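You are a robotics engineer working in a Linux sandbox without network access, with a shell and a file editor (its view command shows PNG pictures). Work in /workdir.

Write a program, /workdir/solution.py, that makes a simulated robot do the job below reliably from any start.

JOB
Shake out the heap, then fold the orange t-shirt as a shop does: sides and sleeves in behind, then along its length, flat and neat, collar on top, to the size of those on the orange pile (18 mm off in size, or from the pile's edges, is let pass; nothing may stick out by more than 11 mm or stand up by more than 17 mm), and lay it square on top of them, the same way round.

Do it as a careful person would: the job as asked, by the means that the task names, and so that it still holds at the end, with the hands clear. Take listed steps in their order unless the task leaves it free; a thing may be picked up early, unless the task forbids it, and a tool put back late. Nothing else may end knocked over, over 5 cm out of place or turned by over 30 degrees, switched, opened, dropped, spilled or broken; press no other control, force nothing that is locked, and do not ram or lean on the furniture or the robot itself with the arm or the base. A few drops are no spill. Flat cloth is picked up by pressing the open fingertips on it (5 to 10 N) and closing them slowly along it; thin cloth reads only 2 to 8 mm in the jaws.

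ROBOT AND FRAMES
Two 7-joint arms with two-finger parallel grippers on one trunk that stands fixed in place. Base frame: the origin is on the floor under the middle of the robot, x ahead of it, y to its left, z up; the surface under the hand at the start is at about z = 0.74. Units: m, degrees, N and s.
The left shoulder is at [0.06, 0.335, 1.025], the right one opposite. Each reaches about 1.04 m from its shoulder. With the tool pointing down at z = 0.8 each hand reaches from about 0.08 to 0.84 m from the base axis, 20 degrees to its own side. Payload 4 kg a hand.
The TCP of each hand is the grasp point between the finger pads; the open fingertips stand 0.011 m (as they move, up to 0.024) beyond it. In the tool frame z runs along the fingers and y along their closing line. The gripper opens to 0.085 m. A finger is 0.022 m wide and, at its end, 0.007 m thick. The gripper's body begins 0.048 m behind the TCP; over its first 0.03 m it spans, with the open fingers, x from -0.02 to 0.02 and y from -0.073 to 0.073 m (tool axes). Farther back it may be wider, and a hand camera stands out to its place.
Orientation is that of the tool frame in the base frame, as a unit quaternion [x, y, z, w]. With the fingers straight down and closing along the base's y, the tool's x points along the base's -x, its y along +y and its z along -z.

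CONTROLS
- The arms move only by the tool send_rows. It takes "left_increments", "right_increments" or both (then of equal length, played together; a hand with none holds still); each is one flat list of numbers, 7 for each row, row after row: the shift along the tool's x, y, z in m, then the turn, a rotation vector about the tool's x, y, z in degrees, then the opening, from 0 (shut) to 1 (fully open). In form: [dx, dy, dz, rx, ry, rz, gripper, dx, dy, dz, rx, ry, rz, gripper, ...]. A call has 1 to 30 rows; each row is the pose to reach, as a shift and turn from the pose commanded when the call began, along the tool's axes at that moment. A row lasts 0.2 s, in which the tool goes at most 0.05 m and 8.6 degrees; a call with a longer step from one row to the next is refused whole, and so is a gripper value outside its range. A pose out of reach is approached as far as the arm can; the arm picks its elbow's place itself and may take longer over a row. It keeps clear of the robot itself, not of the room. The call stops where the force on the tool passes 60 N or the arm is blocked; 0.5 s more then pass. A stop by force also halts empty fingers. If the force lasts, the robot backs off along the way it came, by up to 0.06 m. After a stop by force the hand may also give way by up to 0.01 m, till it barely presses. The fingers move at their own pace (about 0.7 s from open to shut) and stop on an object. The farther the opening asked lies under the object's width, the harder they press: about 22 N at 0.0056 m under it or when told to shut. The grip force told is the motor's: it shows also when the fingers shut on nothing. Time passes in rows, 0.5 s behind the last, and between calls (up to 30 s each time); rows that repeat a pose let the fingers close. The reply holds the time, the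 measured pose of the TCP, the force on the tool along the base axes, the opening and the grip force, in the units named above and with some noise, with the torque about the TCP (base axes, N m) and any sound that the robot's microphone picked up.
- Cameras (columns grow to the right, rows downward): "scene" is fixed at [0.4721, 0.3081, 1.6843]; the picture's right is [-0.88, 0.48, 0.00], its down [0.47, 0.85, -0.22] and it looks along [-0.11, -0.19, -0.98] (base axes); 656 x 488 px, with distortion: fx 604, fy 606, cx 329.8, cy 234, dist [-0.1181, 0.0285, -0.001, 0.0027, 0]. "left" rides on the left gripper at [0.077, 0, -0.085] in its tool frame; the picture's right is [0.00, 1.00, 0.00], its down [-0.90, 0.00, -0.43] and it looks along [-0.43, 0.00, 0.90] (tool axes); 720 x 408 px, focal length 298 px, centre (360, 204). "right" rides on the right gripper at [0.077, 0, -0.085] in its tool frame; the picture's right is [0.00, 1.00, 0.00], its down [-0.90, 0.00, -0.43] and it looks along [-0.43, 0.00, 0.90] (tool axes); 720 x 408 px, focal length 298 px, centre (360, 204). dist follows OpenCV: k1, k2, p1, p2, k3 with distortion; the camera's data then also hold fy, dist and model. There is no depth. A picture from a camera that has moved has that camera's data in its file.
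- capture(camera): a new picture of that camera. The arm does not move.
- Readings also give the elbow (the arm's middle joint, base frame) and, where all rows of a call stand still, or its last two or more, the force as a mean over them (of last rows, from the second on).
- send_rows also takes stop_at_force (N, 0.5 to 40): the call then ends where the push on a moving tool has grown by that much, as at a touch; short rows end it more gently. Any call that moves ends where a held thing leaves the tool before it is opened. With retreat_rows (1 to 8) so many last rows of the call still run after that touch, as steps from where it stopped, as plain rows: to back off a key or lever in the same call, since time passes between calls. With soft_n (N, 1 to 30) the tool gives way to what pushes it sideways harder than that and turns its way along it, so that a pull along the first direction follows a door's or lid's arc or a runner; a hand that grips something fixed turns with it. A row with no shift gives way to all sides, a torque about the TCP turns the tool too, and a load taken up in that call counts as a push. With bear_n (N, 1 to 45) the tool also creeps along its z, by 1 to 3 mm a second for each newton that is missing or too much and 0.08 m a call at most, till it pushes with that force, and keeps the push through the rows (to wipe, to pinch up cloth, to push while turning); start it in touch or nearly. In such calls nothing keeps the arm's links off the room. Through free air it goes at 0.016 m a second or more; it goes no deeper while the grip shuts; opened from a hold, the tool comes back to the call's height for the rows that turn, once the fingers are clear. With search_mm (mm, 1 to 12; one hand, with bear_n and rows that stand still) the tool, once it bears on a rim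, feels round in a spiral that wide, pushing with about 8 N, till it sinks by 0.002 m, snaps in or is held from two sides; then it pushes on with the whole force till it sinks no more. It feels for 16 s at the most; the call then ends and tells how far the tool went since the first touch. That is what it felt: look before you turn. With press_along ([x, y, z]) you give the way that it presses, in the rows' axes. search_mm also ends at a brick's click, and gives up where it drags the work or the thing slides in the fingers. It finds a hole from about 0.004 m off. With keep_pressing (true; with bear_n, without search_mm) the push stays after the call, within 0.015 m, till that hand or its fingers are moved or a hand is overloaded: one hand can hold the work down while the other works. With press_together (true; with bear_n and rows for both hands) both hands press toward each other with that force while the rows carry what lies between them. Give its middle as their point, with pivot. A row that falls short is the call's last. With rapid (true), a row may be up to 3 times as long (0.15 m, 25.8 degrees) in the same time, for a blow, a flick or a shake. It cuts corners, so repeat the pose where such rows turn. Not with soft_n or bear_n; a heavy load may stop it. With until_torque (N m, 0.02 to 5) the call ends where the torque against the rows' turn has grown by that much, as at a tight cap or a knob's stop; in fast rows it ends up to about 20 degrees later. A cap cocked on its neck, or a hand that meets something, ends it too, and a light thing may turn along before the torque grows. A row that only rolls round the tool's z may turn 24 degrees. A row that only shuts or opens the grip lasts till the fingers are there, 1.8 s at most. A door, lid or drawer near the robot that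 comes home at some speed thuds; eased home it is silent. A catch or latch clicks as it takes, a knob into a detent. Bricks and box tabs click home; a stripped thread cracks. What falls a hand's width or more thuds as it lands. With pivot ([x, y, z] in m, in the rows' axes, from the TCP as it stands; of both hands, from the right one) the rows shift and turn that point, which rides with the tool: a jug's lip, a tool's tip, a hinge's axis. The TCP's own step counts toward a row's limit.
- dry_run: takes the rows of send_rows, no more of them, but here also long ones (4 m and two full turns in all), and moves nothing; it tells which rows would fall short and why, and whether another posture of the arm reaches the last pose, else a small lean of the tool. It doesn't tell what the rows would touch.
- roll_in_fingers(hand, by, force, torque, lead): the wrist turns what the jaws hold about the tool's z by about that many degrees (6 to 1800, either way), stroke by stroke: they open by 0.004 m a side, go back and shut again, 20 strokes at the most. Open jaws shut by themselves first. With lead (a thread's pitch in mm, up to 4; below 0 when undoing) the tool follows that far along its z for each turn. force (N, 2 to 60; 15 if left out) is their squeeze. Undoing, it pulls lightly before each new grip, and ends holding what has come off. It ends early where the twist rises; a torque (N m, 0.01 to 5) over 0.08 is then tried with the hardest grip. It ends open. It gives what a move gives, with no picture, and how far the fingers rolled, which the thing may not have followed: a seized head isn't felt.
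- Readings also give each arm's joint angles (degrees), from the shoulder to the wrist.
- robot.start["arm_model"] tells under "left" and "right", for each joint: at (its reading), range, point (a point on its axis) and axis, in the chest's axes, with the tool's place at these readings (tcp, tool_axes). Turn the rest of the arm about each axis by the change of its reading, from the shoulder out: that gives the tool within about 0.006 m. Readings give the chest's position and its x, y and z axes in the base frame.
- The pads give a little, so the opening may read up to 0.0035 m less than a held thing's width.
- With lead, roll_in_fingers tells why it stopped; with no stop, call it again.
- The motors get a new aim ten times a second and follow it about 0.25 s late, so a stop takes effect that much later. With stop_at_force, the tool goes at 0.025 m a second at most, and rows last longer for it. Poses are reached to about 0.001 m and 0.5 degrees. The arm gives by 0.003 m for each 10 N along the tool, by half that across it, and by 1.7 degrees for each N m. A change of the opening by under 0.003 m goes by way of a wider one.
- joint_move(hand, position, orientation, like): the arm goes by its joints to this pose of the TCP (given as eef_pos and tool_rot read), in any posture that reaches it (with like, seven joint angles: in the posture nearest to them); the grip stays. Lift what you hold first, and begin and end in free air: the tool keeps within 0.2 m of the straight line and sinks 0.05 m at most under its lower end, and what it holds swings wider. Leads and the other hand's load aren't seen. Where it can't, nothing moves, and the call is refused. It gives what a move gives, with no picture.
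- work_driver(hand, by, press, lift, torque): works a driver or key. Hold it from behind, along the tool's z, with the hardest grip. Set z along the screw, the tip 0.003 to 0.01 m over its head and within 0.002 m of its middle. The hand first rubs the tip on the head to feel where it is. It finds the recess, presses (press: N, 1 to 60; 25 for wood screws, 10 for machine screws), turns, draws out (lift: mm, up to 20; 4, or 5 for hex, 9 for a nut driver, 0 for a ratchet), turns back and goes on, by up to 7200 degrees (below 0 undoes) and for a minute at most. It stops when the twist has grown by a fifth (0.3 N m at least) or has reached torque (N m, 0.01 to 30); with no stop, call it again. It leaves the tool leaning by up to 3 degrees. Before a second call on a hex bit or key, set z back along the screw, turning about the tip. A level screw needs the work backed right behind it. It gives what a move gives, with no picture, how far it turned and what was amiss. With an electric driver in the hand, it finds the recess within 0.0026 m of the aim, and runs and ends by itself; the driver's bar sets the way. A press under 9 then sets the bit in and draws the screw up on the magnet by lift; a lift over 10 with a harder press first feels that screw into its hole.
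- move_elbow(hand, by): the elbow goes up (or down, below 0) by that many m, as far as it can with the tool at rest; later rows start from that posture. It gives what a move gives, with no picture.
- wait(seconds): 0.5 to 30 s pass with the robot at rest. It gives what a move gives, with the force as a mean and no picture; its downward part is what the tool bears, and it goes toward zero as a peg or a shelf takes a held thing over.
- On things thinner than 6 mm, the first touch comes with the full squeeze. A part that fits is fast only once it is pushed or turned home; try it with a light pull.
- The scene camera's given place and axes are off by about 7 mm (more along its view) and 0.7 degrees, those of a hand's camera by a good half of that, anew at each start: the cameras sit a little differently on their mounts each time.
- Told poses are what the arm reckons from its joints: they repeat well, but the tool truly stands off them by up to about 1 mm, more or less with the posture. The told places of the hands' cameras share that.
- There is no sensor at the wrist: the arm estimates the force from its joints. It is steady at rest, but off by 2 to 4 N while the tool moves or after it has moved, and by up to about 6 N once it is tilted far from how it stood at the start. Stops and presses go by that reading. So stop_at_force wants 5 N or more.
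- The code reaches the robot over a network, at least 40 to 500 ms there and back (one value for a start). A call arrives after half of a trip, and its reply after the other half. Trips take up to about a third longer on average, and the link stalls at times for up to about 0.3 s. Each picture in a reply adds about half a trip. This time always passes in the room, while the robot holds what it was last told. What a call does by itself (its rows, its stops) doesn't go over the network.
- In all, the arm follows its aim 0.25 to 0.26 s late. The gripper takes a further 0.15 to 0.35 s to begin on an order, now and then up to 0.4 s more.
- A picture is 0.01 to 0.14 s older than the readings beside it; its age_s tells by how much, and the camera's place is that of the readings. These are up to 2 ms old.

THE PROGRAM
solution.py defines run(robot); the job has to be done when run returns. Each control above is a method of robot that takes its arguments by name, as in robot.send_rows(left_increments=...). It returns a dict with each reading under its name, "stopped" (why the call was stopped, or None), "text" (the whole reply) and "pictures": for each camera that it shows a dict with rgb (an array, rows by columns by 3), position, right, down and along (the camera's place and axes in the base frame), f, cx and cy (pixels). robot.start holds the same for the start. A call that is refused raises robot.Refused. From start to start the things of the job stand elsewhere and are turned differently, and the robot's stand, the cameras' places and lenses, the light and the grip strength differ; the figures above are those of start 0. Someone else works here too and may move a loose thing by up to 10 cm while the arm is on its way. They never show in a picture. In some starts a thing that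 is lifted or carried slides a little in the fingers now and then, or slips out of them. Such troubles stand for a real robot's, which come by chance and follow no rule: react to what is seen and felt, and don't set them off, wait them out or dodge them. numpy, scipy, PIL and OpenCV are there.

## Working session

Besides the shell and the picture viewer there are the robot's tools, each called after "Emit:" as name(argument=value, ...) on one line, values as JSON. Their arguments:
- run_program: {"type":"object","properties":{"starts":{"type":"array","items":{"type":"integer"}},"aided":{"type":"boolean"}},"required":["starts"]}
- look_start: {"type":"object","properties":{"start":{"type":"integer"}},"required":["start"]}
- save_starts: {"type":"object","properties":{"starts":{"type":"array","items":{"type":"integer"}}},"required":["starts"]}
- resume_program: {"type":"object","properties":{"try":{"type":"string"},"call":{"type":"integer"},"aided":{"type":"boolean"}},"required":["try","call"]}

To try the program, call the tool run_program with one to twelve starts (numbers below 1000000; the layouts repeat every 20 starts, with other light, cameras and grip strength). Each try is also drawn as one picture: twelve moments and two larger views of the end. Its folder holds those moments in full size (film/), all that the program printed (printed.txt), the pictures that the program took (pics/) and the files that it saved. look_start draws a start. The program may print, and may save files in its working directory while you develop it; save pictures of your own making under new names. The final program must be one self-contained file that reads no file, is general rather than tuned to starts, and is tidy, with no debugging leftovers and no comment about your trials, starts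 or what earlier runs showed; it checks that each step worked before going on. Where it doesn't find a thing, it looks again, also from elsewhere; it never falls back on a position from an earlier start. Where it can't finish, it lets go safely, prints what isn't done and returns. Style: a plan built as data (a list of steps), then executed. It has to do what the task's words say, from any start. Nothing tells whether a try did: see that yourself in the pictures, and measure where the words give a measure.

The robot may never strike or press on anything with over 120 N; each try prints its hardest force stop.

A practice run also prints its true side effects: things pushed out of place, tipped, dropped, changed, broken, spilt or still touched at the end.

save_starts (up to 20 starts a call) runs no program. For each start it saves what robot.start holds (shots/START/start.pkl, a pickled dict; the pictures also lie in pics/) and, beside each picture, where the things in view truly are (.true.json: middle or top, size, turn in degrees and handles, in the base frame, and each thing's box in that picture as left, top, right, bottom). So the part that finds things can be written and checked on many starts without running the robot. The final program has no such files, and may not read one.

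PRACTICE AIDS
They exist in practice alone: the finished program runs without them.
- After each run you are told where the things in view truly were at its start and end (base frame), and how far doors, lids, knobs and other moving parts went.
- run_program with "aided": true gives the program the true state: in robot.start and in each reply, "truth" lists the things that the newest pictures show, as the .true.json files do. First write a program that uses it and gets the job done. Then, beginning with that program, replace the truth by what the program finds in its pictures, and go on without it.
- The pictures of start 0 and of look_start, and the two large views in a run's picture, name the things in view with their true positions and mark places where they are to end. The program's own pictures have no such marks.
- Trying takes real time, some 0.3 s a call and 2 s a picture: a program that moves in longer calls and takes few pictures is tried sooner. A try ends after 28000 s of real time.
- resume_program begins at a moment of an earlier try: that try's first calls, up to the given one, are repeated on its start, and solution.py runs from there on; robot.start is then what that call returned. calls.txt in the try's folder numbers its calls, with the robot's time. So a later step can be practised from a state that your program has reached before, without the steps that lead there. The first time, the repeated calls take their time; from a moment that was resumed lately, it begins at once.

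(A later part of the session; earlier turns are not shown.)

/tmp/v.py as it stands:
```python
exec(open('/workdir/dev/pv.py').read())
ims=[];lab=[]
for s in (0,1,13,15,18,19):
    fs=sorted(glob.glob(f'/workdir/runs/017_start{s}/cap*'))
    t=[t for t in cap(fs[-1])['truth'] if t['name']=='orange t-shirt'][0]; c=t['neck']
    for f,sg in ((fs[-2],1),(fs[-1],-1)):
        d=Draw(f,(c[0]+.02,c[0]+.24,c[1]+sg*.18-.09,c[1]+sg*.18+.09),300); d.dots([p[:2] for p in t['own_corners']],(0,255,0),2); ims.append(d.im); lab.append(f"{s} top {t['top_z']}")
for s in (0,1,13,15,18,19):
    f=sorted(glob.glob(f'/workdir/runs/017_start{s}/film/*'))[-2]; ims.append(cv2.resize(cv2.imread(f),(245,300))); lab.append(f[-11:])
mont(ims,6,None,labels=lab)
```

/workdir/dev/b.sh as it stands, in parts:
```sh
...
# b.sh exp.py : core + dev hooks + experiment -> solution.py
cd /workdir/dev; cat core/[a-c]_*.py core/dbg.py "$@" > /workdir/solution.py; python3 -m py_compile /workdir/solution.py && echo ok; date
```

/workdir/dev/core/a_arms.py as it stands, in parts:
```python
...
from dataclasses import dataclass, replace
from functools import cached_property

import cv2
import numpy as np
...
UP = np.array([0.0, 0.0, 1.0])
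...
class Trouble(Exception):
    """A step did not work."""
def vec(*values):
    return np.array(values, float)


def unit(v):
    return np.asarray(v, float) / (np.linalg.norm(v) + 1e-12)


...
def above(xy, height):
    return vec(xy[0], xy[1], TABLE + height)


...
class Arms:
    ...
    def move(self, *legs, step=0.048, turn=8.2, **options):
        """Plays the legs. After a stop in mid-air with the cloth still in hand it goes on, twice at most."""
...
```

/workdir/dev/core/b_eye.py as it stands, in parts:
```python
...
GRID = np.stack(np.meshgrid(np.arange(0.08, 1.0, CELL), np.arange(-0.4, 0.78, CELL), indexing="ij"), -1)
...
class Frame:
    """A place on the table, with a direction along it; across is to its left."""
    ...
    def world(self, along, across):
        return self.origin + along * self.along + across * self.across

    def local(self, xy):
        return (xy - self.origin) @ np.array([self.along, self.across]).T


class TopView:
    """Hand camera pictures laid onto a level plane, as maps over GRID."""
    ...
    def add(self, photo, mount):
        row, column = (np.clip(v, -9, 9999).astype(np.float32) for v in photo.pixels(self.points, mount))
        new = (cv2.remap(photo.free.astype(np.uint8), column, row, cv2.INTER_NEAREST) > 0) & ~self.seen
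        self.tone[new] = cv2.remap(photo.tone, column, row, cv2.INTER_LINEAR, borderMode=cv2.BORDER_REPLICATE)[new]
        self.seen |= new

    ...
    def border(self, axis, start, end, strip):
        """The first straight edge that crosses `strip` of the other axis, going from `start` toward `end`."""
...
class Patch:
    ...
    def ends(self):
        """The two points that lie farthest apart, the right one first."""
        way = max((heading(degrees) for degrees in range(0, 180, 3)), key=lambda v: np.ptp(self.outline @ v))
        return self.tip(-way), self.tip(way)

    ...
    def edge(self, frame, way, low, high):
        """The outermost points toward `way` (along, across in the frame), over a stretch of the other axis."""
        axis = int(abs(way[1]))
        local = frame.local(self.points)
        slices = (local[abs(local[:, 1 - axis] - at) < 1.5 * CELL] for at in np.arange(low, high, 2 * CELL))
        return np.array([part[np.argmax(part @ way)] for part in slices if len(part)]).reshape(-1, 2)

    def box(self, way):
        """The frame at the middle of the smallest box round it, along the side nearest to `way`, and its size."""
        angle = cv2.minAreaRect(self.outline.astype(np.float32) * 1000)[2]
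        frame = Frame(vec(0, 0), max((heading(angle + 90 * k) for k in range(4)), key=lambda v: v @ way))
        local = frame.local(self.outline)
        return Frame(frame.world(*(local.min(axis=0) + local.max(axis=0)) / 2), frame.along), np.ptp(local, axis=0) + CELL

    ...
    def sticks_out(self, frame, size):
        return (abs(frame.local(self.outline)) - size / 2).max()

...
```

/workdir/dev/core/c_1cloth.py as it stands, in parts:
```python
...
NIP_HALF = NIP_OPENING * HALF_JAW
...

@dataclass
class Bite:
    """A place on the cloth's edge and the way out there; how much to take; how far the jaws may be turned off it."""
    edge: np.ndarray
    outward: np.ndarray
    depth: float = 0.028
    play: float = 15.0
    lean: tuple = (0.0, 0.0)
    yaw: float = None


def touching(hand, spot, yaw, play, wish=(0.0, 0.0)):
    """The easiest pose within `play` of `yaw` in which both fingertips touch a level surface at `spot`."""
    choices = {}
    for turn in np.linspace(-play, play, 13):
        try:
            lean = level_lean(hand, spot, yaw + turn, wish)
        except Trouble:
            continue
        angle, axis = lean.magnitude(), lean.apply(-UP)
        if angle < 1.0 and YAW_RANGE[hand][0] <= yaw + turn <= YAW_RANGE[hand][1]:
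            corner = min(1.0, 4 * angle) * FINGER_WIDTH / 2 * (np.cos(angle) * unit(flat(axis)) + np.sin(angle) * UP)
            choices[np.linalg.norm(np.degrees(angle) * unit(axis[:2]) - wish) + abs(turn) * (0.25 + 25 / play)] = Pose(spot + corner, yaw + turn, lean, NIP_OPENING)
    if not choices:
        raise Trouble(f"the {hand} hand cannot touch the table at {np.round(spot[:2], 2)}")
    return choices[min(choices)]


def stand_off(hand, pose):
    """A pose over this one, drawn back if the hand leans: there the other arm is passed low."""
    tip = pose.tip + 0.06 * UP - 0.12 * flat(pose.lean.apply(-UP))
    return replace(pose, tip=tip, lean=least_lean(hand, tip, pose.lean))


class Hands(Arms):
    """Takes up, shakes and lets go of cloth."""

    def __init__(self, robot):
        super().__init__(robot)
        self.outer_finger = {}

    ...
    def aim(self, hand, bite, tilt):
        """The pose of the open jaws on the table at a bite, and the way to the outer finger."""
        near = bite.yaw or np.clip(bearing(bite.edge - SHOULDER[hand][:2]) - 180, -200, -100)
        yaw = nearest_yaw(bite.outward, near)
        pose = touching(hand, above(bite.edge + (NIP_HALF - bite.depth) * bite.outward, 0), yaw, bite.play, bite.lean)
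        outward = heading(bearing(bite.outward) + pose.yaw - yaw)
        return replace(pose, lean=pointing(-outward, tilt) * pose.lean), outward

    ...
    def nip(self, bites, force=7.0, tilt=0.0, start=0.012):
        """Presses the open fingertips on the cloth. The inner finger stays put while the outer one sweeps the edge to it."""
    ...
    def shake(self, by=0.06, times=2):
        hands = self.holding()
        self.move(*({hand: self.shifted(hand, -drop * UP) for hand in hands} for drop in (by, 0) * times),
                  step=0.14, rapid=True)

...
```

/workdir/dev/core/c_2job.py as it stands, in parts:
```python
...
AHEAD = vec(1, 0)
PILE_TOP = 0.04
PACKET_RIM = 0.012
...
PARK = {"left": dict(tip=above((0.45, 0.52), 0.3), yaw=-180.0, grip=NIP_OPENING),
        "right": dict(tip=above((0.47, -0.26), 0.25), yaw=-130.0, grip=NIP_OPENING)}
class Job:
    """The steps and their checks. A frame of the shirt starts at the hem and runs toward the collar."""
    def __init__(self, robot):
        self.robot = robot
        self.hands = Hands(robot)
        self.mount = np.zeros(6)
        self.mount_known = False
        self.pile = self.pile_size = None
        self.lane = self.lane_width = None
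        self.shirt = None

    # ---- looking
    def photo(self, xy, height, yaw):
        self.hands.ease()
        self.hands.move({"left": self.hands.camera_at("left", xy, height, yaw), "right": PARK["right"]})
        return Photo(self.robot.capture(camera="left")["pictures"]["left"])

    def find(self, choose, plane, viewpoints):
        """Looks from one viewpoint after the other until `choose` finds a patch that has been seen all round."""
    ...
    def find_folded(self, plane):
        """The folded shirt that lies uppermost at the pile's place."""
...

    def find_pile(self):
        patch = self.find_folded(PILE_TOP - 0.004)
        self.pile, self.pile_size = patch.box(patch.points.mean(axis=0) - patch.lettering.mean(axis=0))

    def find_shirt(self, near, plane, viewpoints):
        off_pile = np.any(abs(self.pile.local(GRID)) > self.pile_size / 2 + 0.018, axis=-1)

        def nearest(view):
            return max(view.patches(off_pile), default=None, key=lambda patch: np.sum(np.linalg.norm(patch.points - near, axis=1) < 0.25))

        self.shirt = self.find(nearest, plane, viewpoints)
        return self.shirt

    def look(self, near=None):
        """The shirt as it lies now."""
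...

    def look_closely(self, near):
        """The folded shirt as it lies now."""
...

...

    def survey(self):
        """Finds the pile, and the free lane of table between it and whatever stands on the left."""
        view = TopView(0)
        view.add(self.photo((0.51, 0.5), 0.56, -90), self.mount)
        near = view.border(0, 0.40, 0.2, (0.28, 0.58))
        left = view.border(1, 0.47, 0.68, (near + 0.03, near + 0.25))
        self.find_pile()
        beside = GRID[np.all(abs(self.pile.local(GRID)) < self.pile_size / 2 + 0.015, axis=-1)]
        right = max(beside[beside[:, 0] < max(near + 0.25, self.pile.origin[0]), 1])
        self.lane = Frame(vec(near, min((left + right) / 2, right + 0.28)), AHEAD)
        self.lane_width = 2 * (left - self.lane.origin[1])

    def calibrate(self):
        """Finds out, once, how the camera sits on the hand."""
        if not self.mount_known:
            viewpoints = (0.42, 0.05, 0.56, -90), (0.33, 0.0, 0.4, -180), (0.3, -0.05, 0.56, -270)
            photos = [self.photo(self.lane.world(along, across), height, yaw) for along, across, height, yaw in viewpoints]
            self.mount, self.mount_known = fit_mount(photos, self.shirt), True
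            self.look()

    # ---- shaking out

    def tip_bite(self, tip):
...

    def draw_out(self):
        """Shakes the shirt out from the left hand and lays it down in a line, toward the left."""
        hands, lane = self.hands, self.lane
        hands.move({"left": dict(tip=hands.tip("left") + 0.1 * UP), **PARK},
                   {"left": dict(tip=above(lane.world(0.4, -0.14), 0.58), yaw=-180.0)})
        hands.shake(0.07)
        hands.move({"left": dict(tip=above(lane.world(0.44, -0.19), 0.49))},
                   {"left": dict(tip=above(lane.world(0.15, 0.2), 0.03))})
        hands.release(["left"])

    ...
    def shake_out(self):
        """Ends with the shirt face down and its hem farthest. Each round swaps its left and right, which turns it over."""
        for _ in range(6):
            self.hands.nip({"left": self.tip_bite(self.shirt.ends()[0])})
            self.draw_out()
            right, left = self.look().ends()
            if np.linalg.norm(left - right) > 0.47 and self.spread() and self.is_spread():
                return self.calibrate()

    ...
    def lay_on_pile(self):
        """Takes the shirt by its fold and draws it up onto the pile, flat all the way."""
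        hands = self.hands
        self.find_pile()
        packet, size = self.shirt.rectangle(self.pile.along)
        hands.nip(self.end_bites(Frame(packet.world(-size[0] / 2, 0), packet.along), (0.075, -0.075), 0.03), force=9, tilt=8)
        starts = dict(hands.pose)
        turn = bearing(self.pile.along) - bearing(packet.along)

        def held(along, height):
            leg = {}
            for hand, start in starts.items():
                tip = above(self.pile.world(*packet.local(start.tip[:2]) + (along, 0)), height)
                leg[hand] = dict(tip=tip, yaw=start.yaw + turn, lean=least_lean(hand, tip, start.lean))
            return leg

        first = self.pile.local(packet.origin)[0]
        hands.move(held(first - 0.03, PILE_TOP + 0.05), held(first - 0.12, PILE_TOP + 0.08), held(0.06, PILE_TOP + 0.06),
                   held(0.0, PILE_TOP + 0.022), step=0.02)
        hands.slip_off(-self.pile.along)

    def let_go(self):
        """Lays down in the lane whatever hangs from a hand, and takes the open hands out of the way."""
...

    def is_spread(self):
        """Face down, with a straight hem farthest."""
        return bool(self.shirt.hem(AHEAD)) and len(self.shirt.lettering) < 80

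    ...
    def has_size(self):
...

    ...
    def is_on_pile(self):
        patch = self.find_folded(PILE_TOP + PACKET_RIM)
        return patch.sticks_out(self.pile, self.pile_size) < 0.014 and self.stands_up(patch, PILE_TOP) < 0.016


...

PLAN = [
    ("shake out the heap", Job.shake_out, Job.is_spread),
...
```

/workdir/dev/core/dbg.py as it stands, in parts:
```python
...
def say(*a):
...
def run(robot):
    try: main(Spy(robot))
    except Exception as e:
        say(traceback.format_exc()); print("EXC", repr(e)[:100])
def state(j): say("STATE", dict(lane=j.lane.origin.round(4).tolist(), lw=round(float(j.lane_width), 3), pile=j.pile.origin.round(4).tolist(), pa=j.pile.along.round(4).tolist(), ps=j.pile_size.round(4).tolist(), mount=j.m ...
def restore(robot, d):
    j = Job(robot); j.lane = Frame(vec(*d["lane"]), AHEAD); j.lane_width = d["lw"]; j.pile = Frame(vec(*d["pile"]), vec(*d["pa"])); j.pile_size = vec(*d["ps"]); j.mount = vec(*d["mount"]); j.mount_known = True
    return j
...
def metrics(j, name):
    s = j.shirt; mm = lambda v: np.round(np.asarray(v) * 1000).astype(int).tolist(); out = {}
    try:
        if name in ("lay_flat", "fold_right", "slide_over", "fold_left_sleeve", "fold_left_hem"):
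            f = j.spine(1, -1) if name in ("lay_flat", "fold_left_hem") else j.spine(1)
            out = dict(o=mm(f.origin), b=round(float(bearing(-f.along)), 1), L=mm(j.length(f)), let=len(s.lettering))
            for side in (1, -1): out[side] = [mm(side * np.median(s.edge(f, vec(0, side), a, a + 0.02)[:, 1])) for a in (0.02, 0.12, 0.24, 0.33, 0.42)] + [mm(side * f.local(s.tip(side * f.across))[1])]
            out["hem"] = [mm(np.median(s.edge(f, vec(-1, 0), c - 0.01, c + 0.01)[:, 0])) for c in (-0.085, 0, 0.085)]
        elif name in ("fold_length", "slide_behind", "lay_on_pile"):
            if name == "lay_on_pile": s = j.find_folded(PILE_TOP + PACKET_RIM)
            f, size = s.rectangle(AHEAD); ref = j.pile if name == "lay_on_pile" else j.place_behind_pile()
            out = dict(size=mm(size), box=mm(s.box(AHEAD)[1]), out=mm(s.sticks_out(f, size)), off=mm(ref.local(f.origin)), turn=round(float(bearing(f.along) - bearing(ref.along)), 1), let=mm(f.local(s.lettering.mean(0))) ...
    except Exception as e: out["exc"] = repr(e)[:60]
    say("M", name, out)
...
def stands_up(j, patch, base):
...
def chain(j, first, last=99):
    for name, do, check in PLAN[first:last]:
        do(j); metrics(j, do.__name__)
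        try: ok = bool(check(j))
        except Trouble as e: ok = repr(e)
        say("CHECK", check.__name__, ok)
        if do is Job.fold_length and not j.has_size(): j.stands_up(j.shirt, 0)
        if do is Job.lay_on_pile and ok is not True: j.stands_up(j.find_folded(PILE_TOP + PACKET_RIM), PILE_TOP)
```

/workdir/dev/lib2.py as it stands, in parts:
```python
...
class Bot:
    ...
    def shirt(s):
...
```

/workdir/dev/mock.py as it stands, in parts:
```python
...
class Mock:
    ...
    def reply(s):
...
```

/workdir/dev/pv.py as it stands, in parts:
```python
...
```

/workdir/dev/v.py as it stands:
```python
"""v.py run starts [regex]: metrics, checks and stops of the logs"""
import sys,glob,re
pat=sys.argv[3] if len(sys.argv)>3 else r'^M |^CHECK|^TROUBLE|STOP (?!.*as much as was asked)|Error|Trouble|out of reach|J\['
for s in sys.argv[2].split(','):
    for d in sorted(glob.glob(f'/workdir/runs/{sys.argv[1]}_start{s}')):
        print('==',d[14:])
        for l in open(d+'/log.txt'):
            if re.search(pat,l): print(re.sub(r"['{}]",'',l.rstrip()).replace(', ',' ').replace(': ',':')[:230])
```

Emit:
resume_program(try="043_start15", call=84, aided=true)

```text
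start 15: the program ran to its end; ended at 300 s after 53 calls; force stops 0; side effects: none; picture: runs/048_start15/film.png
truly, at the start (base frame, m): orange t-shirt middle [0.436, 0.308, 0.776], its own corners (two of the hem, then the upper outer ends) [[0.509, 0.304, 0.743], [0.424, 0.287, 0.76], [0.42, 0.409, 0.741], [0.49, 0.231, 0.741]], the middle of its top edge [0.343, 0.356, 0.742], 17% lying open; folded orange t-shirt middle [0.394, -0.072, 0.771], turned -79.0 degrees; folded orange t-shirt middle [0.405, -0.059, 0.75], turned -82.0 degrees; pink wiping cloth middle [0.575, 0.759, 0.766], its own corners [[0.61, 0.67, 0.754], [0.599, 0.741, 0.745], [0.541, 0.881, 0.786], [0.613, 0.7, 0.777]], 24% lying open
truly, at the end (base frame, m): orange t-shirt middle [0.396, -0.073, 0.792], its own corners (two of the hem, then the upper outer ends) [[0.51, 0.027, 0.785], [0.534, -0.124, 0.778], [0.375, -0.049, 0.798], [0.344, -0.074, 0.795]], the middle of its top edge [0.507, -0.062, 0.79], 30% lying open; folded orange t-shirt middle [0.392, -0.072, 0.771], turned -80.0 degrees; shirt tub middle [0.612, -0.364, 0.775], turned 1.0 degrees; folded orange t-shirt middle [0.405, -0.059, 0.75], turned -82.0 degrees
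```

```bash
cd /workdir/dev; python3 v.py 048 15 | tail -60; cat pk.py | head -40; cat both.sh; head -30 seq.py
```

```text
== 048_start15
M fold_left_sleeve o:[790 199] b:0.0 L:476 let:0 1:[105 109 107 107 100 109] -1:[163 123 107 105 105 165] hem:[4 -2 -14]
CHECK has_sleeves_in True
M fold_left_hem o:[790 200] b:-0.5 L:476 let:0 1:[106 111 110 111 106 113] -1:[108 111 106 101 99 113] hem:[3 -2 -15]
CHECK is_strip True
M fold_length size:[229 220] box:[238 228] out:7 off:[39 230] turn:-9.5 let:[-37 4] pile:[233 211]
M stands_up 24
CHECK is_neat False
M slide_behind size:[230 219] box:[239 226] out:6 off:[3 2] turn:-0.2 let:[-39 4] pile:[231 208]
CHECK is_behind_pile True
#41 r258 t276 chain/lay_on_pile/slip_off L[0.259 -0.019 0.908] w38.0 F3 J[-137 -11 -20] R[0.288 -0.163 0.913] w38.0 F2
#42 r260 t279 chain/metrics/find_folded L[0.341 -0.012 1.078] w85.1 F3 J[-136 -88 90] R[0.47 -0.259 1.012] w38.0 F0 E[0.19 -0.36 1.42]
M lay_on_pile size:[233 224] box:[245 229] out:9 off:[9 1] turn:0.4 let:[-42 4] pile:[231 208]
#44 r267 t293 is_on_pile/find_folded/ease L[0.342 -0.012 1.078] w85.1 F2 J[42 86 -87]
CHECK is_on_pile False
M stands_up 16
"""pk.py run starts [-l n] : stereo pictures + heights of the stands_up pairs (auto-centred)"""
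exec(open('/workdir/dev/hm.py').read().split("if __name__")[0])
ap=argparse.ArgumentParser(); ap.add_argument('run'); ap.add_argument('starts'); ap.add_argument('-H',type=int,default=300); ap.add_argument('-c',type=int,default=6); ap.add_argument('-l',type=int,default=99); ap.add_argument('-k',default='')
a=ap.parse_args(); ims=[]; lab=[]
for s in a.starts.split(','):
    for d in sorted(glob.glob(f'/workdir/runs/{a.run}_start{s}')):
        fs=sorted(glob.glob(d+'/cap*stands_up.pkl')); t=open(d+'/log.txt').read(); m=re.findall(r"'mount': (\[[^]]*\])",t)
        mount=np.array(ast.literal_eval(m[-1])) if m else np.array([-0.0045,0.002,0.0024,-0.001,-0.0016,-0.0042]) if s=='15' else np.zeros(6)
        prs=list(zip(fs[::2],fs[1::2]))[-a.l:]
        if a.k: prs=[prs[int(k)] for k in a.k.split(',') if -len(prs)<=int(k)<len(prs)]
        for f1,f2 in prs:
            p1,p2=cap(f1)['pic'],cap(f2)['pic']; z=0.04 if p2['position'][2]>TABLE+0.42 else 0.0; c0=np.array(p2['position'][:2])-(0.04,0.01); b=(c0[0]-.15,c0[0]+.15,c0[1]-.14,c0[1]+.14)
            h,col=relief(p1,p2,b,mount,z0=z,z1=z+0.06); o=ndimage.binary_fill_holes(col[...,2].astype(int)-col[...,0]>55)
            c=cv2.applyColorMap(np.clip((h-z)/0.05*255,0,255).astype(np.uint8),cv2.COLORMAP_TURBO); c[~o]=200
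            for i in range(50): c[-8:,i*4:i*4+4]=cv2.applyColorMap(np.uint8([[i*255//50]]),cv2.COLORMAP_TURBO)[0,0]*(i%10!=0)
            oo=ndimage.binary_erosion(o,iterations=6); print(f1.split('/')[-2],f1.split('/')[-1][:7],'h 10/50/90/99',np.round((np.percentile(h[oo],[10,50,90,99])-z)*1000))
            v=TopView(z+0.014); v.points=np.dstack([*np.meshgrid(np.arange(b[1],b[0],-.001),np.arange(b[3],b[2],-.001),indexing='ij'),np.full(h.shape,TABLE+z+.014)]); r,cc=(x.astype(np.float32) for x in Photo(p2).pixels(v.points,mount))
            ims+=[cv2.remap(p2['rgb'],cc,r,cv2.INTER_CUBIC)[...,::-1].copy(),c]; lab+=[d[14:].replace('_start','s')+' '+f1.split('/')[-1][4:7],'']
mont(ims,min(a.c,len(ims)),a.H,labels=lab)
# both.sh 'raw args' 'seq args'
cd /workdir/dev; eval python3 $1; cp ../tmp/a.jpg ../tmp/b.jpg; eval python3 $2; python3 -c "
import cv2,numpy as np
a=cv2.imread('/workdir/tmp/a.jpg');b=cv2.imread('/workdir/tmp/b.jpg')
if a.shape[0]==b.shape[0]: m=np.hstack([b,a])
else: w=max(a.shape[1],b.shape[1]); m=np.vstack([np.pad(m,((0,0),(0,w-m.shape[1]),(0,0))) for m in (b,a)])
cv2.imwrite('/workdir/tmp/a.jpg',m)"
"""seq.py run 'starts' pattern : ortho montage of the captures whose name matches"""
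exec(open('/workdir/dev/pv.py').read())
import re,argparse
ap=argparse.ArgumentParser(); ap.add_argument('run'); ap.add_argument('starts'); ap.add_argument('pat'); ap.add_argument('-c',type=int,default=6); ap.add_argument('-H',type=int,default=260); ap.add_argument('-b',default='0.18,0.86,0.02,0.68'); ap.add_argument('-l',type=int,default=99); ap.add_argument('-z',type=float,default=0.744)
a=ap.parse_args(); ims=[];lab=[]
for s in a.starts.split(','):
    for d in sorted(glob.glob(f'/workdir/runs/{a.run}_start{s}')):
        for f in [f for f in sorted(glob.glob(d+'/cap*.pkl')) if re.search(a.pat,f.split('/')[-1])][-a.l:]:
            ims.append(Draw(f,tuple(map(float,a.b.split(','))),a.H,a.z).im); n=f.split('/')[-1]; lab.append(f.split('/')[-2].replace('_start','s')+' '+n[4:7]+n[12:-4])
mont(ims,min(a.c,len(ims)),None,labels=lab)
```

View /workdir/runs/048_start15/film.png

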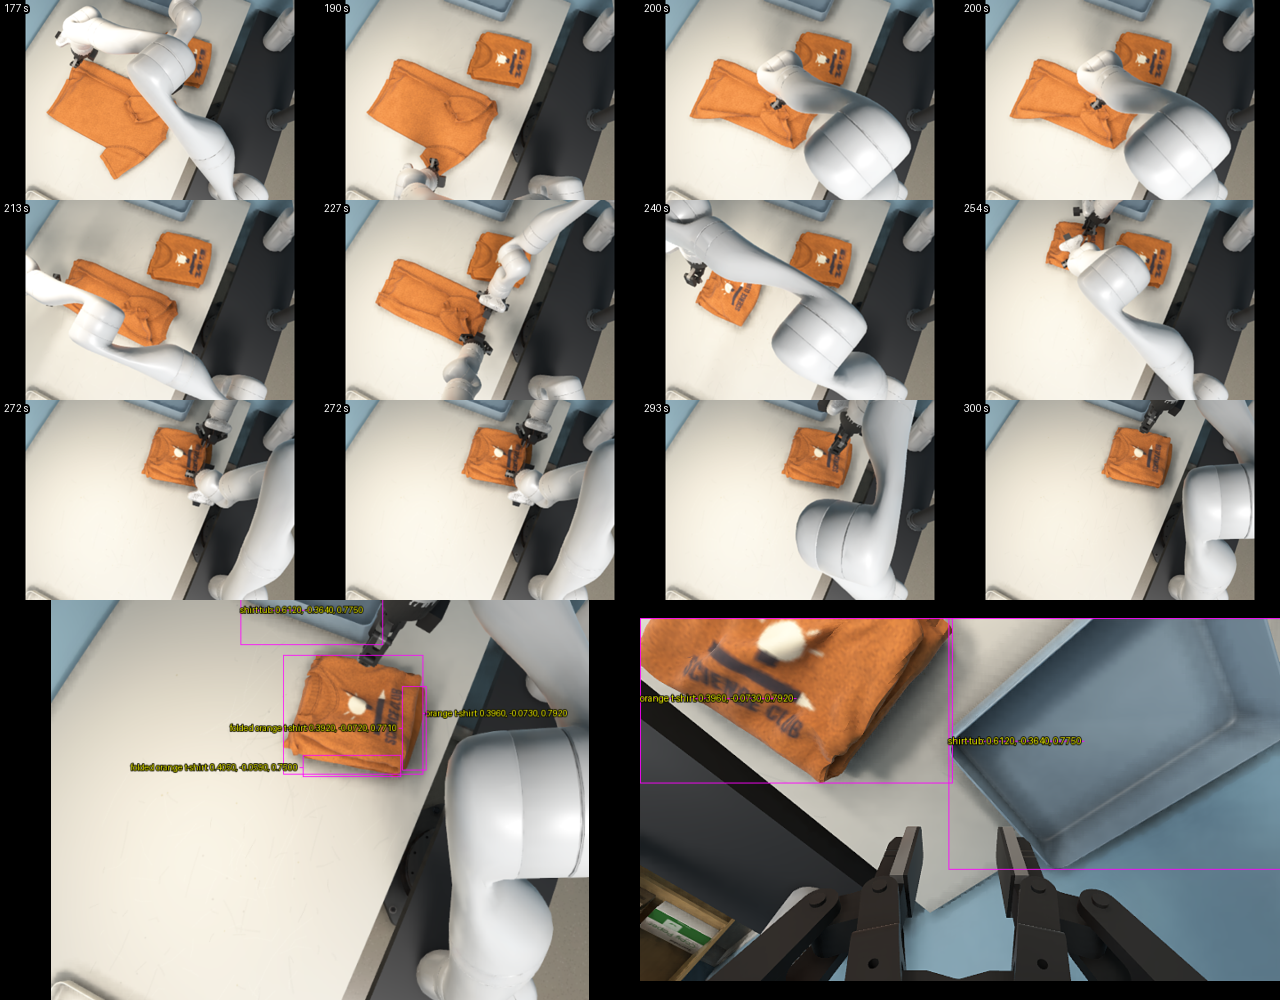

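```bash
cd /workdir/dev; sh both.sh "pk.py 048 15 -H 330 -c 4" "seq.py 048 15 look -H 330 -c 4 -b 0.25,0.85,-0.05,0.45 -l 4"
```

```text
048_start15 cap_006 h 10/50/90/99 [13. 25. 36. 50.]
048_start15 cap_014 h 10/50/90/99 [ 7. 21. 28. 36.]Traceback (most recent call last):
  File "/workdir/dev/seq.py", line 10, in <module>
    mont(ims,min(a.c,len(ims)),None,labels=lab)
    ~~~~^^^^^^^^^^^^^^^^^^^^^^^^^^^^^^^^^^^^^^^
  File "/workdir/dev/mont.py", line 3, in mont
    h=h or ims[0].shape[0]
           ~~~^^^
IndexError: list index out of range
```

View /workdir/tmp/a.jpg

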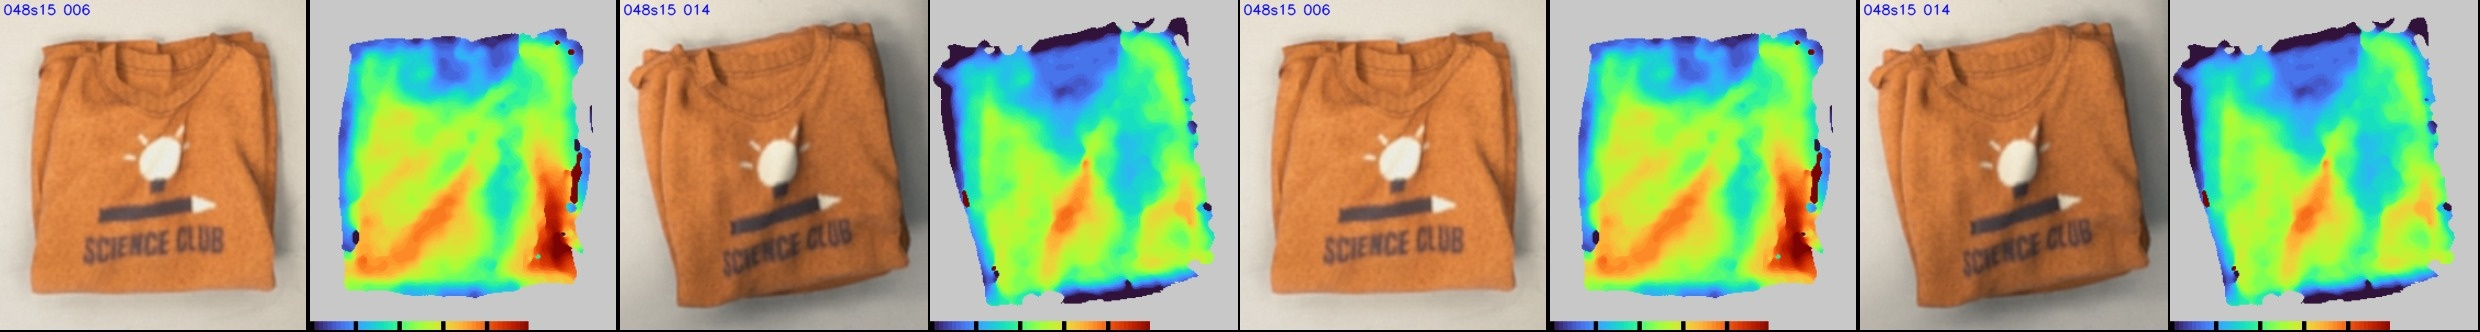

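```bash
cd /workdir/dev
python3 - <<'E'
import re
p='core/c_2job.py'; s=open(p).read()
s=s.replace('''        self.pile = self.pile_size = None
        self.lane = self.lane_width = None
        self.shirt = None
''','''        self.near_edge = self.left_border = None
        self.pile = self.pile_size = None
        self.lane = self.lane_width = None
        self.shirt = None
        self.pile_is_covered = False
''')
old=s[s.index("    def find_pile(self):"):s.index("    def find_shirt(")]
s=s.replace(old,'''    def find_pile(self):
        """The pile, and the free lane of table between it and whatever stands on the left."""
        patch = self.find_folded(PILE_TOP - 0.004)
        self.pile, self.pile_size = patch.box(patch.points.mean(axis=0) - patch.lettering.mean(axis=0))
        beside = GRID[np.all(abs(self.pile.local(GRID)) < self.pile_size / 2 + 0.015, axis=-1)]
        right = max(beside[beside[:, 0] < max(self.near_edge + 0.25, self.pile.origin[0]), 1])
        self.lane = Frame(vec(self.near_edge, min((self.left_border + right) / 2, right + 0.28)), AHEAD)
        self.lane_width = 2 * (self.left_border - self.lane.origin[1])

''')
old=s[s.index("    def survey(self):"):s.index("    def calibrate(")]
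s=s.replace(old,'''    def survey(self):
        """Finds the table's near edge, whatever stands on the left, the pile and the heap."""
        view = TopView(0)
        view.add(self.photo((0.51, 0.5), 0.56, -90), self.mount)
        self.near_edge = view.border(0, 0.40, 0.2, (0.28, 0.58))
        self.left_border = view.border(1, 0.47, 0.68, (self.near_edge + 0.03, self.near_edge + 0.25))
        self.find_pile()
        self.look()

    def take_stock(self):
        """Lets go, and finds out how things lie after a step that went wrong."""
        self.shirt = None
        self.let_go()
        if self.pile:
            if not self.pile_is_covered:
                with suppress(Trouble):
                    self.find_pile()
            if self.look().area < 0.07:
                self.look_closely(self.shirt.points.mean(axis=0))

''')
old=s[s.index("    def draw_out(self):"):s.index("        hands.shake(0.07)")]
s=s.replace(old,'''    def first_bite(self):
        """The shirt's right end; by the pile, its left one; on the pile, its middle."""
        if self.shirt:
            for tip in self.shirt.ends()[0], self.shirt.tip(unit(self.lane.world(0.3, 0.2) - self.shirt.points.mean(axis=0))):
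                if tip[1] > -0.05 and (abs(self.pile.local(tip)) - self.pile_size / 2).max() > 0.055:
                    return self.tip_bite(tip)
        if not self.pile_is_covered:
            raise Trouble("no end of the shirt is free")
        return Bite(self.pile.origin, self.pile.along, NIP_HALF, 90, height=PILE_TOP + PACKET_RIM)

    def draw_out(self):
        """Shakes the shirt out from the left hand and lays it down in a line, toward the left."""
        hands, lane = self.hands, self.lane
        hands.move({"left": dict(tip=hands.tip("left") + (0.25 if self.pile_is_covered else 0.1) * UP), **PARK},
                   {"left": dict(tip=above(lane.world(0.4, -0.14), 0.58), yaw=-180.0)})
        self.pile_is_covered = False
''')
s=s.replace('''hands.move({"left": dict(tip=hands.tip("left") + (0.25 if self.pile_is_covered else 0.1) * UP), **PARK},''','''hands.move({**PARK, "left": dict(tip=hands.tip("left") + (0.25 if self.pile_is_covered else 0.1) * UP)},''')
s=s.replace('''self.hands.nip({"left": self.tip_bite(self.shirt.ends()[0])})''','''self.hands.nip({"left": self.first_bite()})''')
s=s.replace('''        first = self.pile.local(packet.origin)[0]
''','''        first = self.pile.local(packet.origin)[0]
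        self.pile_is_covered = True
''')
s=s.replace('''    def is_spread(self):
''','''    def sees_shirt(self):
        return bool(self.shirt) or self.pile_is_covered

    def is_spread(self):
''')
old=s[s.index("PLAN = ["):]
s=s.replace(old,'''@dataclass
class Step:
    name: str
    do: Callable
    check: Callable
    tries: int = 2


PLAN = [
    Step("find the pile and the heap", Job.survey, Job.sees_shirt, 3),
    Step("shake out the heap", Job.shake_out, Job.is_spread, 12),
    Step("lay the shirt flat, face down", Job.lay_flat, Job.is_flat, 4),
    Step("fold in the right side and sleeve", Job.fold_right, Job.is_half_folded),
    Step("slide the shirt up to the pile", Job.slide_over, Job.is_beside_pile),
    Step("fold in the left sleeve", Job.fold_left_sleeve, Job.has_sleeves_in),
    Step("fold in the left side", Job.fold_left_hem, Job.is_strip),
    Step("fold the shirt along its length", Job.fold_length, Job.is_neat),
    Step("slide it in line with the pile", Job.slide_behind, Job.is_behind_pile, 3),
    Step("lay it on the pile", Job.lay_on_pile, Job.is_on_pile),
]


def attempt(job, action):
    """What the action gives, or False if it runs into trouble."""
    try:
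        return action(job) is not False
    except (Trouble, job.robot.Refused) as trouble:
        print(f"Trouble: {trouble}.")
        return False


def run(robot):
    """Works through the plan. After a failure it goes on behind the last step whose result still stands."""
    job, tried, at = Job(robot), [0] * len(PLAN), 0
    while at < len(PLAN) and tried[at] < PLAN[at].tries:
        step = PLAN[at]
        tried[at] += 1
        if not attempt(job, step.do):
            attempt(job, Job.take_stock)
        for back in range(at, -1, -1):
            pass
''')
open(p,'w').write(s)
E
grep -n "PARK" core/c_2job.py | head
```

```text
9:PARK = {"left": dict(tip=above((0.45, 0.52), 0.3), yaw=-180.0, grip=NIP_OPENING),
31:        self.hands.move({"left": self.hands.camera_at("left", xy, height, yaw), "right": PARK["right"]})
141:        hands.move({**PARK, "left": dict(tip=hands.tip("left") + (0.25 if self.pile_is_covered else 0.1) * UP)},
349:        hands.move({hand: PARK[hand] for hand in free})
```

```bash
cd /workdir/dev; python3 - <<'E'
p='core/c_2job.py'; s=open(p).read()
old=s[s.index("def attempt(job, action):"):]
s=s.replace(old,'''def succeeds(job, action):
    """Runs a step or a check."""
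    try:
        result = action(job)
        return result is None or bool(result)
    except (Trouble, job.robot.Refused) as trouble:
        print(f"{action.__name__}: {trouble}.")
        return False


def next_step(job, failed, tried):
    """The step that follows the last one whose result stands, if it has tries left. A survey that worked is kept."""
    for at in range(failed + 1, 0, -1):
        if (at > failed or tried[at] < PLAN[at].tries) and succeeds(job, PLAN[at - 1].check):
            return at
    return 0 if failed == 0 and tried[0] < PLAN[0].tries else None


def run(robot):
    job, tried, at = Job(robot), [0] * len(PLAN), 0
    while at < len(PLAN):
        step = PLAN[at]
        tried[at:] = [tried[at] + 1] + [0] * (len(PLAN) - at - 1)
        if succeeds(job, step.do) and succeeds(job, step.check):
            at += 1
            continue
        print(f"Not right yet: {step.name}.")
        succeeds(job, Job.take_stock)
        failed, at = at, next_step(job, at, tried)
        if at is None:
            print("Not done:", "; ".join(step.name for step in PLAN[failed:]))
            return
    print("The shirt lies folded on the pile.")
''')
s=s.replace('''        self.shirt = None
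        self.pile_is_covered = False
''','''        self.sighting = None
        self.pile_is_covered = False

    @property
    def shirt(self):
        if self.sighting is None:
            raise Trouble("the shirt is not in sight")
        return self.sighting
''')
s=s.replace('''        self.shirt = self.find(nearest, plane, viewpoints)
        return self.shirt''','''        self.sighting = self.find(nearest, plane, viewpoints)
        return self.sighting''')
s=s.replace('''        self.shirt = None
        self.let_go()''','''        self.sighting = None
        self.let_go()''')
s=s.replace("        if self.shirt:\n","        if self.sighting:\n").replace("bool(self.shirt) or","bool(self.sighting) or")
s=s.replace('''        patch = self.find_folded(PILE_TOP + PACKET_RIM)
        return patch.sticks_out''','''        if not self.pile_is_covered:
            return False
        patch = self.find_folded(PILE_TOP + PACKET_RIM)
        return patch.sticks_out''')
open(p,'w').write(s)
p='core/c_1cloth.py'; s=open(p).read()
s=s.replace('''    yaw: float = None
''','''    yaw: float = None
    height: float = 0.0
''')
s=s.replace("(NIP_HALF - bite.depth) * bite.outward, 0), yaw","(NIP_HALF - bite.depth) * bite.outward, bite.height), yaw")
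open(p,'w').write(s)
p='core/b_eye.py'; s=open(p).read()
s=s.replace('''        return np.array([part[np.argmax(part @ way)] for part in slices if len(part)]).reshape(-1, 2)
''','''        points = [part[np.argmax(part @ way)] for part in slices if len(part)]
        if not points:
            raise Trouble("an edge of the shirt is not where it should be")
        return np.array(points)
''')
open(p,'w').write(s)
p='core/a_arms.py'; s=open(p).read()
s=s.replace("from functools import cached_property\n","from functools import cached_property\nfrom typing import Callable\n")
open(p,'w').write(s)
p='core/dbg.py'; s=open(p).read()
s=s.replace("def run(robot):\n","real_run = run\ndef run(robot):\n")
s=s.replace("j.lane_width = d[\"lw\"];","j.lane_width = d[\"lw\"]; j.near_edge = d['lane'][0]; j.left_border = d['lane'][1] + d['lw'] / 2;")
s=s.replace("    for name, do, check in PLAN[first:last]:\n","    for do, check in [(p.do, p.check) for p in PLAN[first + 1:last + 1]]:\n")
s=s.replace("    s = j.shirt; mm","    s = j.sighting; mm")
s+='''_print = print
def print(*a): say("PRINT", *a)
class Cut(Exception): pass
def instrument(lenient_from=99, tmax=1e9):
    for k, p in enumerate(PLAN):
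        def do(j, f=p.do):
            if j.hands.reply["t"] > tmax and f.__name__ in ("shake_out", "lay_flat"): raise Cut("time")
            say("STEP", f.__name__, "call", j.robot.calls, "t", round(j.hands.reply["t"]))
            f(j); metrics(j, f.__name__)
            if f.__name__ in ("survey", "shake_out"): state(j)
        def check(j, f=p.check, k=k, nm=p.do.__name__):
            import sys
            fresh = sys._getframe(2).f_code.co_name == "run"
            try: ok = bool(f(j))
            except Trouble as e: ok = False; say("CHECKEXC", repr(e))
            say("CHECK", f.__name__, ok, "" if fresh else "(back)")
            if fresh and k >= lenient_from and not ok:
                if nm == "fold_length" and not j.has_size(): j.stands_up(j.shirt, 0)
                if nm == "lay_on_pile" and j.find_folded(PILE_TOP + PACKET_RIM).sticks_out(j.pile, j.pile_size) >= 0.014: j.stands_up(j.find_folded(PILE_TOP + PACKET_RIM), PILE_TOP)
                return True
            return ok
        do.__name__, check.__name__ = p.do.__name__, p.check.__name__
        p.do, p.check = do, check
'''
s=s.replace('''print("EXC", repr(e)[:100])''','''_print("EXC", repr(e)[:100])''')
open(p,'w').write(s)
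E
cat > x13.py <<'E'
def main(robot):
    instrument(lenient_from=3, tmax=420); real_run(robot)
E
sh b.sh x13.py; python3 -m pyflakes ../solution.py 2>&1 | head; cat m7.py; cat v.py; sed -n 1,200p mock.py | grep -n "def \|class "
```

```text
ok
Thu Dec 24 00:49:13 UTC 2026
python3.13: No module named pyflakes
exec(open("/workdir/dev/m3.py").read().split("\nif __name__")[0])
LAY=LAY+((2,.205,.35,(.54,-.03,20)),(4,.205,.35,(.50,-.09,-9)))
def rect(f,a=.12,c=.107): return patch([f.world(-a,-c),f.world(a,-c),f.world(a,c),f.world(-a,c)])
g['relief']=lambda *a: np.zeros(5)
if __name__=='__main__':
  for L in (LAY if len(sys.argv)<2 else [LAY[int(sys.argv[1])]]):
    print('--',L); m,j=job(*L); W=j.lane.world; j.mount_known=True
    if len(sys.argv)>2: show(m)
    f=Frame(W(max(.53,.76-L[1]),-.025),heading(182)); f2=j.place_beside_pile()
    st=iter([shirt_poly(f,1,1),shirt_poly(f,0,1),shirt_poly(f2,0,1),shirt_poly(f2,0,1),shirt_poly(f2,0,0),rect(Frame(f2.world(.12,0),AHEAD)),rect(j.place_behind_pile())])
    def fs(near,plane,vps):
        for v in vps[:2 if plane<.01 else 1]: j.photo(*v)
        j.shirt=next(st); return j.shirt
    def ff(plane): j.photo(j.pile.origin+(0,.06),.44,-180); return rect(j.pile)
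    j.find_shirt=fs; j.find_folded=ff; j.find_pile=lambda: ff(0); j.look()
    for name,do,check in PLAN[2:]:
        try: do(j); check(j)
        except Trouble as e: print(name,'TROUBLE',e)
        if do is Job.fold_length: j.stands_up(j.shirt,0)
    j.let_go(); print(m.t)
"""v.py run starts [regex]: metrics, checks and stops of the logs"""
import sys,glob,re
pat=sys.argv[3] if len(sys.argv)>3 else r'^M |^CHECK|^TROUBLE|STOP (?!.*as much as was asked)|Error|Trouble|out of reach|J\['
for s in sys.argv[2].split(','):
    for d in sorted(glob.glob(f'/workdir/runs/{sys.argv[1]}_start{s}')):
        print('==',d[14:])
        for l in open(d+'/log.txt'):
            if re.search(pat,l): print(re.sub(r"['{}]",'',l.rstrip()).replace(', ',' ').replace(': ',':')[:230])
4:def rodr(a,t):
8:def fk(h,q):
13:def step(h,q,p,R):
23:def segd(a,b,c,d):
25:def caps(h,q):
28:class Refused(Exception): pass
29:class Mock:
31:    def __init__(s,n=0,truth=None,q=None):
34:    def reply(s):
39:    def capture(s,camera): return {'pictures':{camera:s.start['pictures'].get(camera) if s.start['pictures'] else None},'truth':s.truth}
40:    def joint_move(s,hand,position,orientation,like):
44:    def move_elbow(s,hand,by):
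53:    def wait(s,seconds): return s.reply()
54:    def send_rows(s,left_increments=None,right_increments=None,rapid=False,**kw):
81:def load(path='/workdir/solution.py'):
```

```bash
cd /workdir/dev; cat m3.py | head -40; sed -n 28,90p mock.py
```

```text
exec(open('/workdir/dev/m2.py').read().split("\nif __name__")[0])
g['say']=lambda *a:None; g['peek']=lambda *a:None
def shirt_poly(f,l=1,r=1,a0=0):
    P=[(0,.172),(.29,.181),(.289,.2),(.38,.245),(.42,.184),(.468,.1),(.495,.054)]; F=[(a0,.105),(.465,.105),(.495,.054)]
    return patch([f.world(a,c) for a,c in (P if l else F)]+[f.world(a,-c) for a,c in (P if r else F)[::-1]])
def show(m):
    sr=m.send_rows; me=m.move_elbow
    def s(**k):
        r=sr(**k); print(m.n,[round(v) for v in m.q['left']],[round(v) for v in m.q['right']]); return r
    def e(**k):
        r=me(**k); print('elbow',k['hand'],[round(v) for v in m.q[k['hand']]]); return r
    m.send_rows=s; m.move_elbow=e
if __name__=='__main__':
  for L in LAY[:int(sys.argv[1]) if len(sys.argv)>1 else 9]:
    print('--',L); m,j=job(*L); W=j.lane.world; j.mount_known=True
    if len(sys.argv)>2: show(m)
    y=max(j.pile.world(*j.pile_size/2*(e,1))[1] for e in (1,-1))+.145
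    f=Frame(W(max(.51,.73-L[1]),-.025),heading(182)); f2=Frame(vec(max(.79,L[1]+.53),y),heading(180)); st=iter([(f,1,1),(f,0,1),(f2,0,1),(f2,0,0),(f2,0,0,.25),(f2,0,0)])
    def look(a=.3,h=.56,p=0,across=0): j.photo(W(a,.06+across),h,-90); j.shirt=shirt_poly(*next(st)); return j.shirt
    j.look=look; j.find_pile=lambda: j.photo(j.pile.origin+(0,.06),.44,-180); look(); j.fold_right(); j.slide_over(); j.fold_left(); j.fold_length(); j.lay_on_pile(); j.find_pile(); print(m.elb, m.t)
class Refused(Exception): pass
class Mock:
    Refused=Refused
    def __init__(s,n=0,truth=None,q=None):
        s.start=pickle.load(open(f'/workdir/shots/{n}/start.pkl','rb')); s.q=q or {h:np.array(s.start[h+'_joint angles']) for h in('left','right')}
        s.g={h:1.0 for h in s.q}; s.t=0; s.n=0; s.truth=truth; s.start['truth']=truth; s.warn=[]; s.quiet=False; s.start.update(s.reply())
    def reply(s):
        d={'t':s.t,'stopped':None,'text':'','pictures':{}}
        for h in s.q:
            p,R,pts,_=fk(h,s.q[h]); d.update({h+'_eef_pos':list(p),h+'_tool_rot':list(Rot.from_matrix(R).as_quat()),h+'_force':[0,0,0],h+'_gripper_width':max(0.004,0.085*s.g[h]),h+'_joint angles':s.q[h].round(1).tolist(),h+'_elbow':pts[3].round(3).tolist()})
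        return d
    def capture(s,camera): return {'pictures':{camera:s.start['pictures'].get(camera) if s.start['pictures'] else None},'truth':s.truth}
    def joint_move(s,hand,position,orientation,like):
        s.q[hand]=like
        for _ in range(5): s.q[hand],e=step(hand,s.q[hand],np.array(position),Rot.from_quat(orientation).as_matrix())
        return s.reply()
    def move_elbow(s,hand,by):
        q=np.array(s.q[hand],float); p,R,pts,_=fk(hand,q); goal=pts[3][2]+by
        for _ in range(150):
            a,Q,pts,ax=fk(hand,q); J=np.r_[np.cross(ax,a-pts).T,ax.T]; n=np.linalg.svd(J)[2][-1]
            dz=np.cross(ax[:3],pts[3]-pts[:3])[:,2]@n[:3]
            if abs(dz)<0.004 or pts[3][2]>=goal: break
            q,_=step(hand,q+np.sign(dz)*n*1.5,p,R)
        s.q[hand]=q; s.t+=1.5; s.elb=getattr(s,'elb',0)+1
        return s.reply()
    def wait(s,seconds): return s.reply()
    def send_rows(s,left_increments=None,right_increments=None,rapid=False,**kw):
        s.n+=1; rows={h:np.reshape(r,(-1,7)) for h,r in(('left',left_increments),('right',right_increments)) if r is not None}
        base={h:fk(h,s.q[h])[:2] for h in rows}; n=len(next(iter(rows.values()))); assert n<=30; w={}
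        for h,r in rows.items():
            r0=np.r_[np.zeros((1,7)),r]; k=3 if rapid else 1
            assert np.linalg.norm(np.diff(r0[:,:3],axis=0),axis=1).max()<=0.05*k,'step'
            RR=Rot.from_rotvec(r0[:,3:6],degrees=True); assert np.degrees((RR[:-1].inv()*RR[1:]).magnitude()).max()<=8.6*k,'turn'
        for i in range(n):
            for h,r in rows.items():
                p0,R0=base[h]; s.q[h],e=step(h,s.q[h],p0+R0@r[i,:3],R0@Rot.from_rotvec(r[i,3:6],degrees=True).as_matrix()); s.g[h]=r[i,6]; q=s.q[h]
                pts=fk(h,q)[2]
                for name,bad,v in(('err',e>2e-3,e),('j2',q[1]<0,q[1]),('j4',not 15<q[3]<144,q[3]),('j6',abs(q[5])>113,q[5]),('j7',abs(q[6])>168,q[6]),('j5',abs(q[4])>160,q[4]),('j3',abs(q[2])>70,q[2]),('wall',pts[3:,1].min()<-0.385,pts[3:,1].min())):
                    if bad: w[h+' '+name]=(i,round(float(v),3))
                for nm,a,b,rad in caps(h,q)[2:5]:
                    if min(a[2],b[2])-rad<0.745: w[h+' table '+nm]=(i,round(float(min(a[2],b[2])-rad),3))
            cl,cr=caps('left',s.q['left']),caps('right',s.q['right'])
            d=min((segd(a[1],a[2],b[1],b[2])-a[3]-b[3],a[0],b[0]) for a in cl for b in cr)
            if d[0]<0.05 and d[0]<w.get('arms',(0,1))[1]: w['arms']=(i,round(float(d[0]),3),d[1],d[2])
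        s.t+=0.2*n+0.7
        if w:
            s.warn.append(w)
            if not s.quiet:
                import traceback; fr=[f for f in traceback.extract_stack() if f.filename=='sol' and f.name not in('call','send','move')][::-1]
                seen=s.__dict__.setdefault('seen',{}); w={k:v[1:] for k,v in w.items() if k not in seen or (k=='arms' and v[1]<seen[k][0]-0.005 or k=='arms' and s.n-seen['n']>3)}; seen.update(w)
                if 'arms' in w: seen['n']=s.n
                if w: print('call',s.n,'/'.join(f.name for f in fr[:3]),w)
        return s.reply()
def load(path='/workdir/solution.py'):
    g={}; exec(compile(open(path).read(),'sol','exec'),g); return g
```

```bash
cd /workdir/dev; cat m2.py | head -30; sed -i 's/j.shirt=next(st); return j.shirt/j.sighting=next(st); return j.sighting/; s/for name,do,check in PLAN\[2:\]:/for name,do,check in [(p.name,p.do,p.check) for p in PLAN[3:]]:/' m7.py
```

```text
"""kinematic check of the primitives on the arm mock, with made-up shirts"""
import sys,os; sys.path.insert(0,'/workdir/dev'); os.chdir('/workdir/tmp')
from mock import *
g=load(); globals().update({k:v for k,v in g.items() if not k.startswith('__')})
def patch(poly):
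    m=np.zeros(GRID.shape[:2],np.uint8); cv2.fillPoly(m,[np.round((np.array(poly)-GRID[0,0])/CELL).astype(np.int32)[:,::-1]],1); v=TopView(0); v.seen[:]=True; return Patch(v,m>0)
def job(n,near,yc,pile):
    m=Mock(n); j=Job(m); j.lane=Frame(vec(near,yc),AHEAD); j.lane_width=0.56; j.pile=Frame(vec(*pile[:2]),heading(pile[2])); j.pile_size=vec(.234,.21)
    g['Photo']=lambda p:None
    return m,j
LAY=((1,.205,.35,(.37,-.07,3)),(14,.305,.31,(.543,-.087,6)),(5,.205,.37,(.414,-.054,27)),(3,.205,.35,(.393,-.039,-9)))
if __name__=='__main__':
  for L in LAY:
    print('--',L); m,j=job(*L); W=j.lane.world
    j.photo((.51,.5),.56,-90)
    for o in (0, 0.06), (0.12, 0.06), (-0.08, -0.04), (0.05, 0.15): j.photo(j.pile.origin+o,.44,-180)
    for a,c in (0, 0.06), (0, -0.1), (0.12, 0.16), (0.0, -0.22): j.photo(W(.3+a,c),.56,-90)
    for tip,out in ((W(.25,-.12),vec(0,-1)),(W(.08,-.25),vec(0,-1)),(W(.45,-.17),unit(vec(1,-1)))):
        j.hands.nip({'left':Bite(tip,out,.034,90)}); j.draw_out(); j.photo(W(.3,.06),.56,-90)
    for l,r in ((W(.15,.2),W(.48,-.2)),(W(.08,.25),W(.42,-.08)),(W(.42,.08),W(.08,-.25)),(W(.08,.2),W(.56,-.14))):
        try: j.hands.nip({'left':Bite(l,unit(l-r),.034,90),'right':Bite(r,unit(r-l),.034,90)})
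        except Trouble as e: print(e); continue
        j.lay_toward_robot(); j.photo(W(.3,.06),.56,-90)
    for along, across, height, yaw in (0.42, 0.05, 0.56, -90), (0.33, 0.0, 0.4, -180), (0.3, -0.05, 0.56, -270): j.photo(W(along,across),height,yaw)
    j.mount_known=True
    def look(): j.photo(W(.3,.06),.56,-90); return patch([W(.44,.17),W(.45,-.17),W(.1,-.17),W(.1,.17)])
    j.look=look; j.lay_flat(); print('t',m.t)
```

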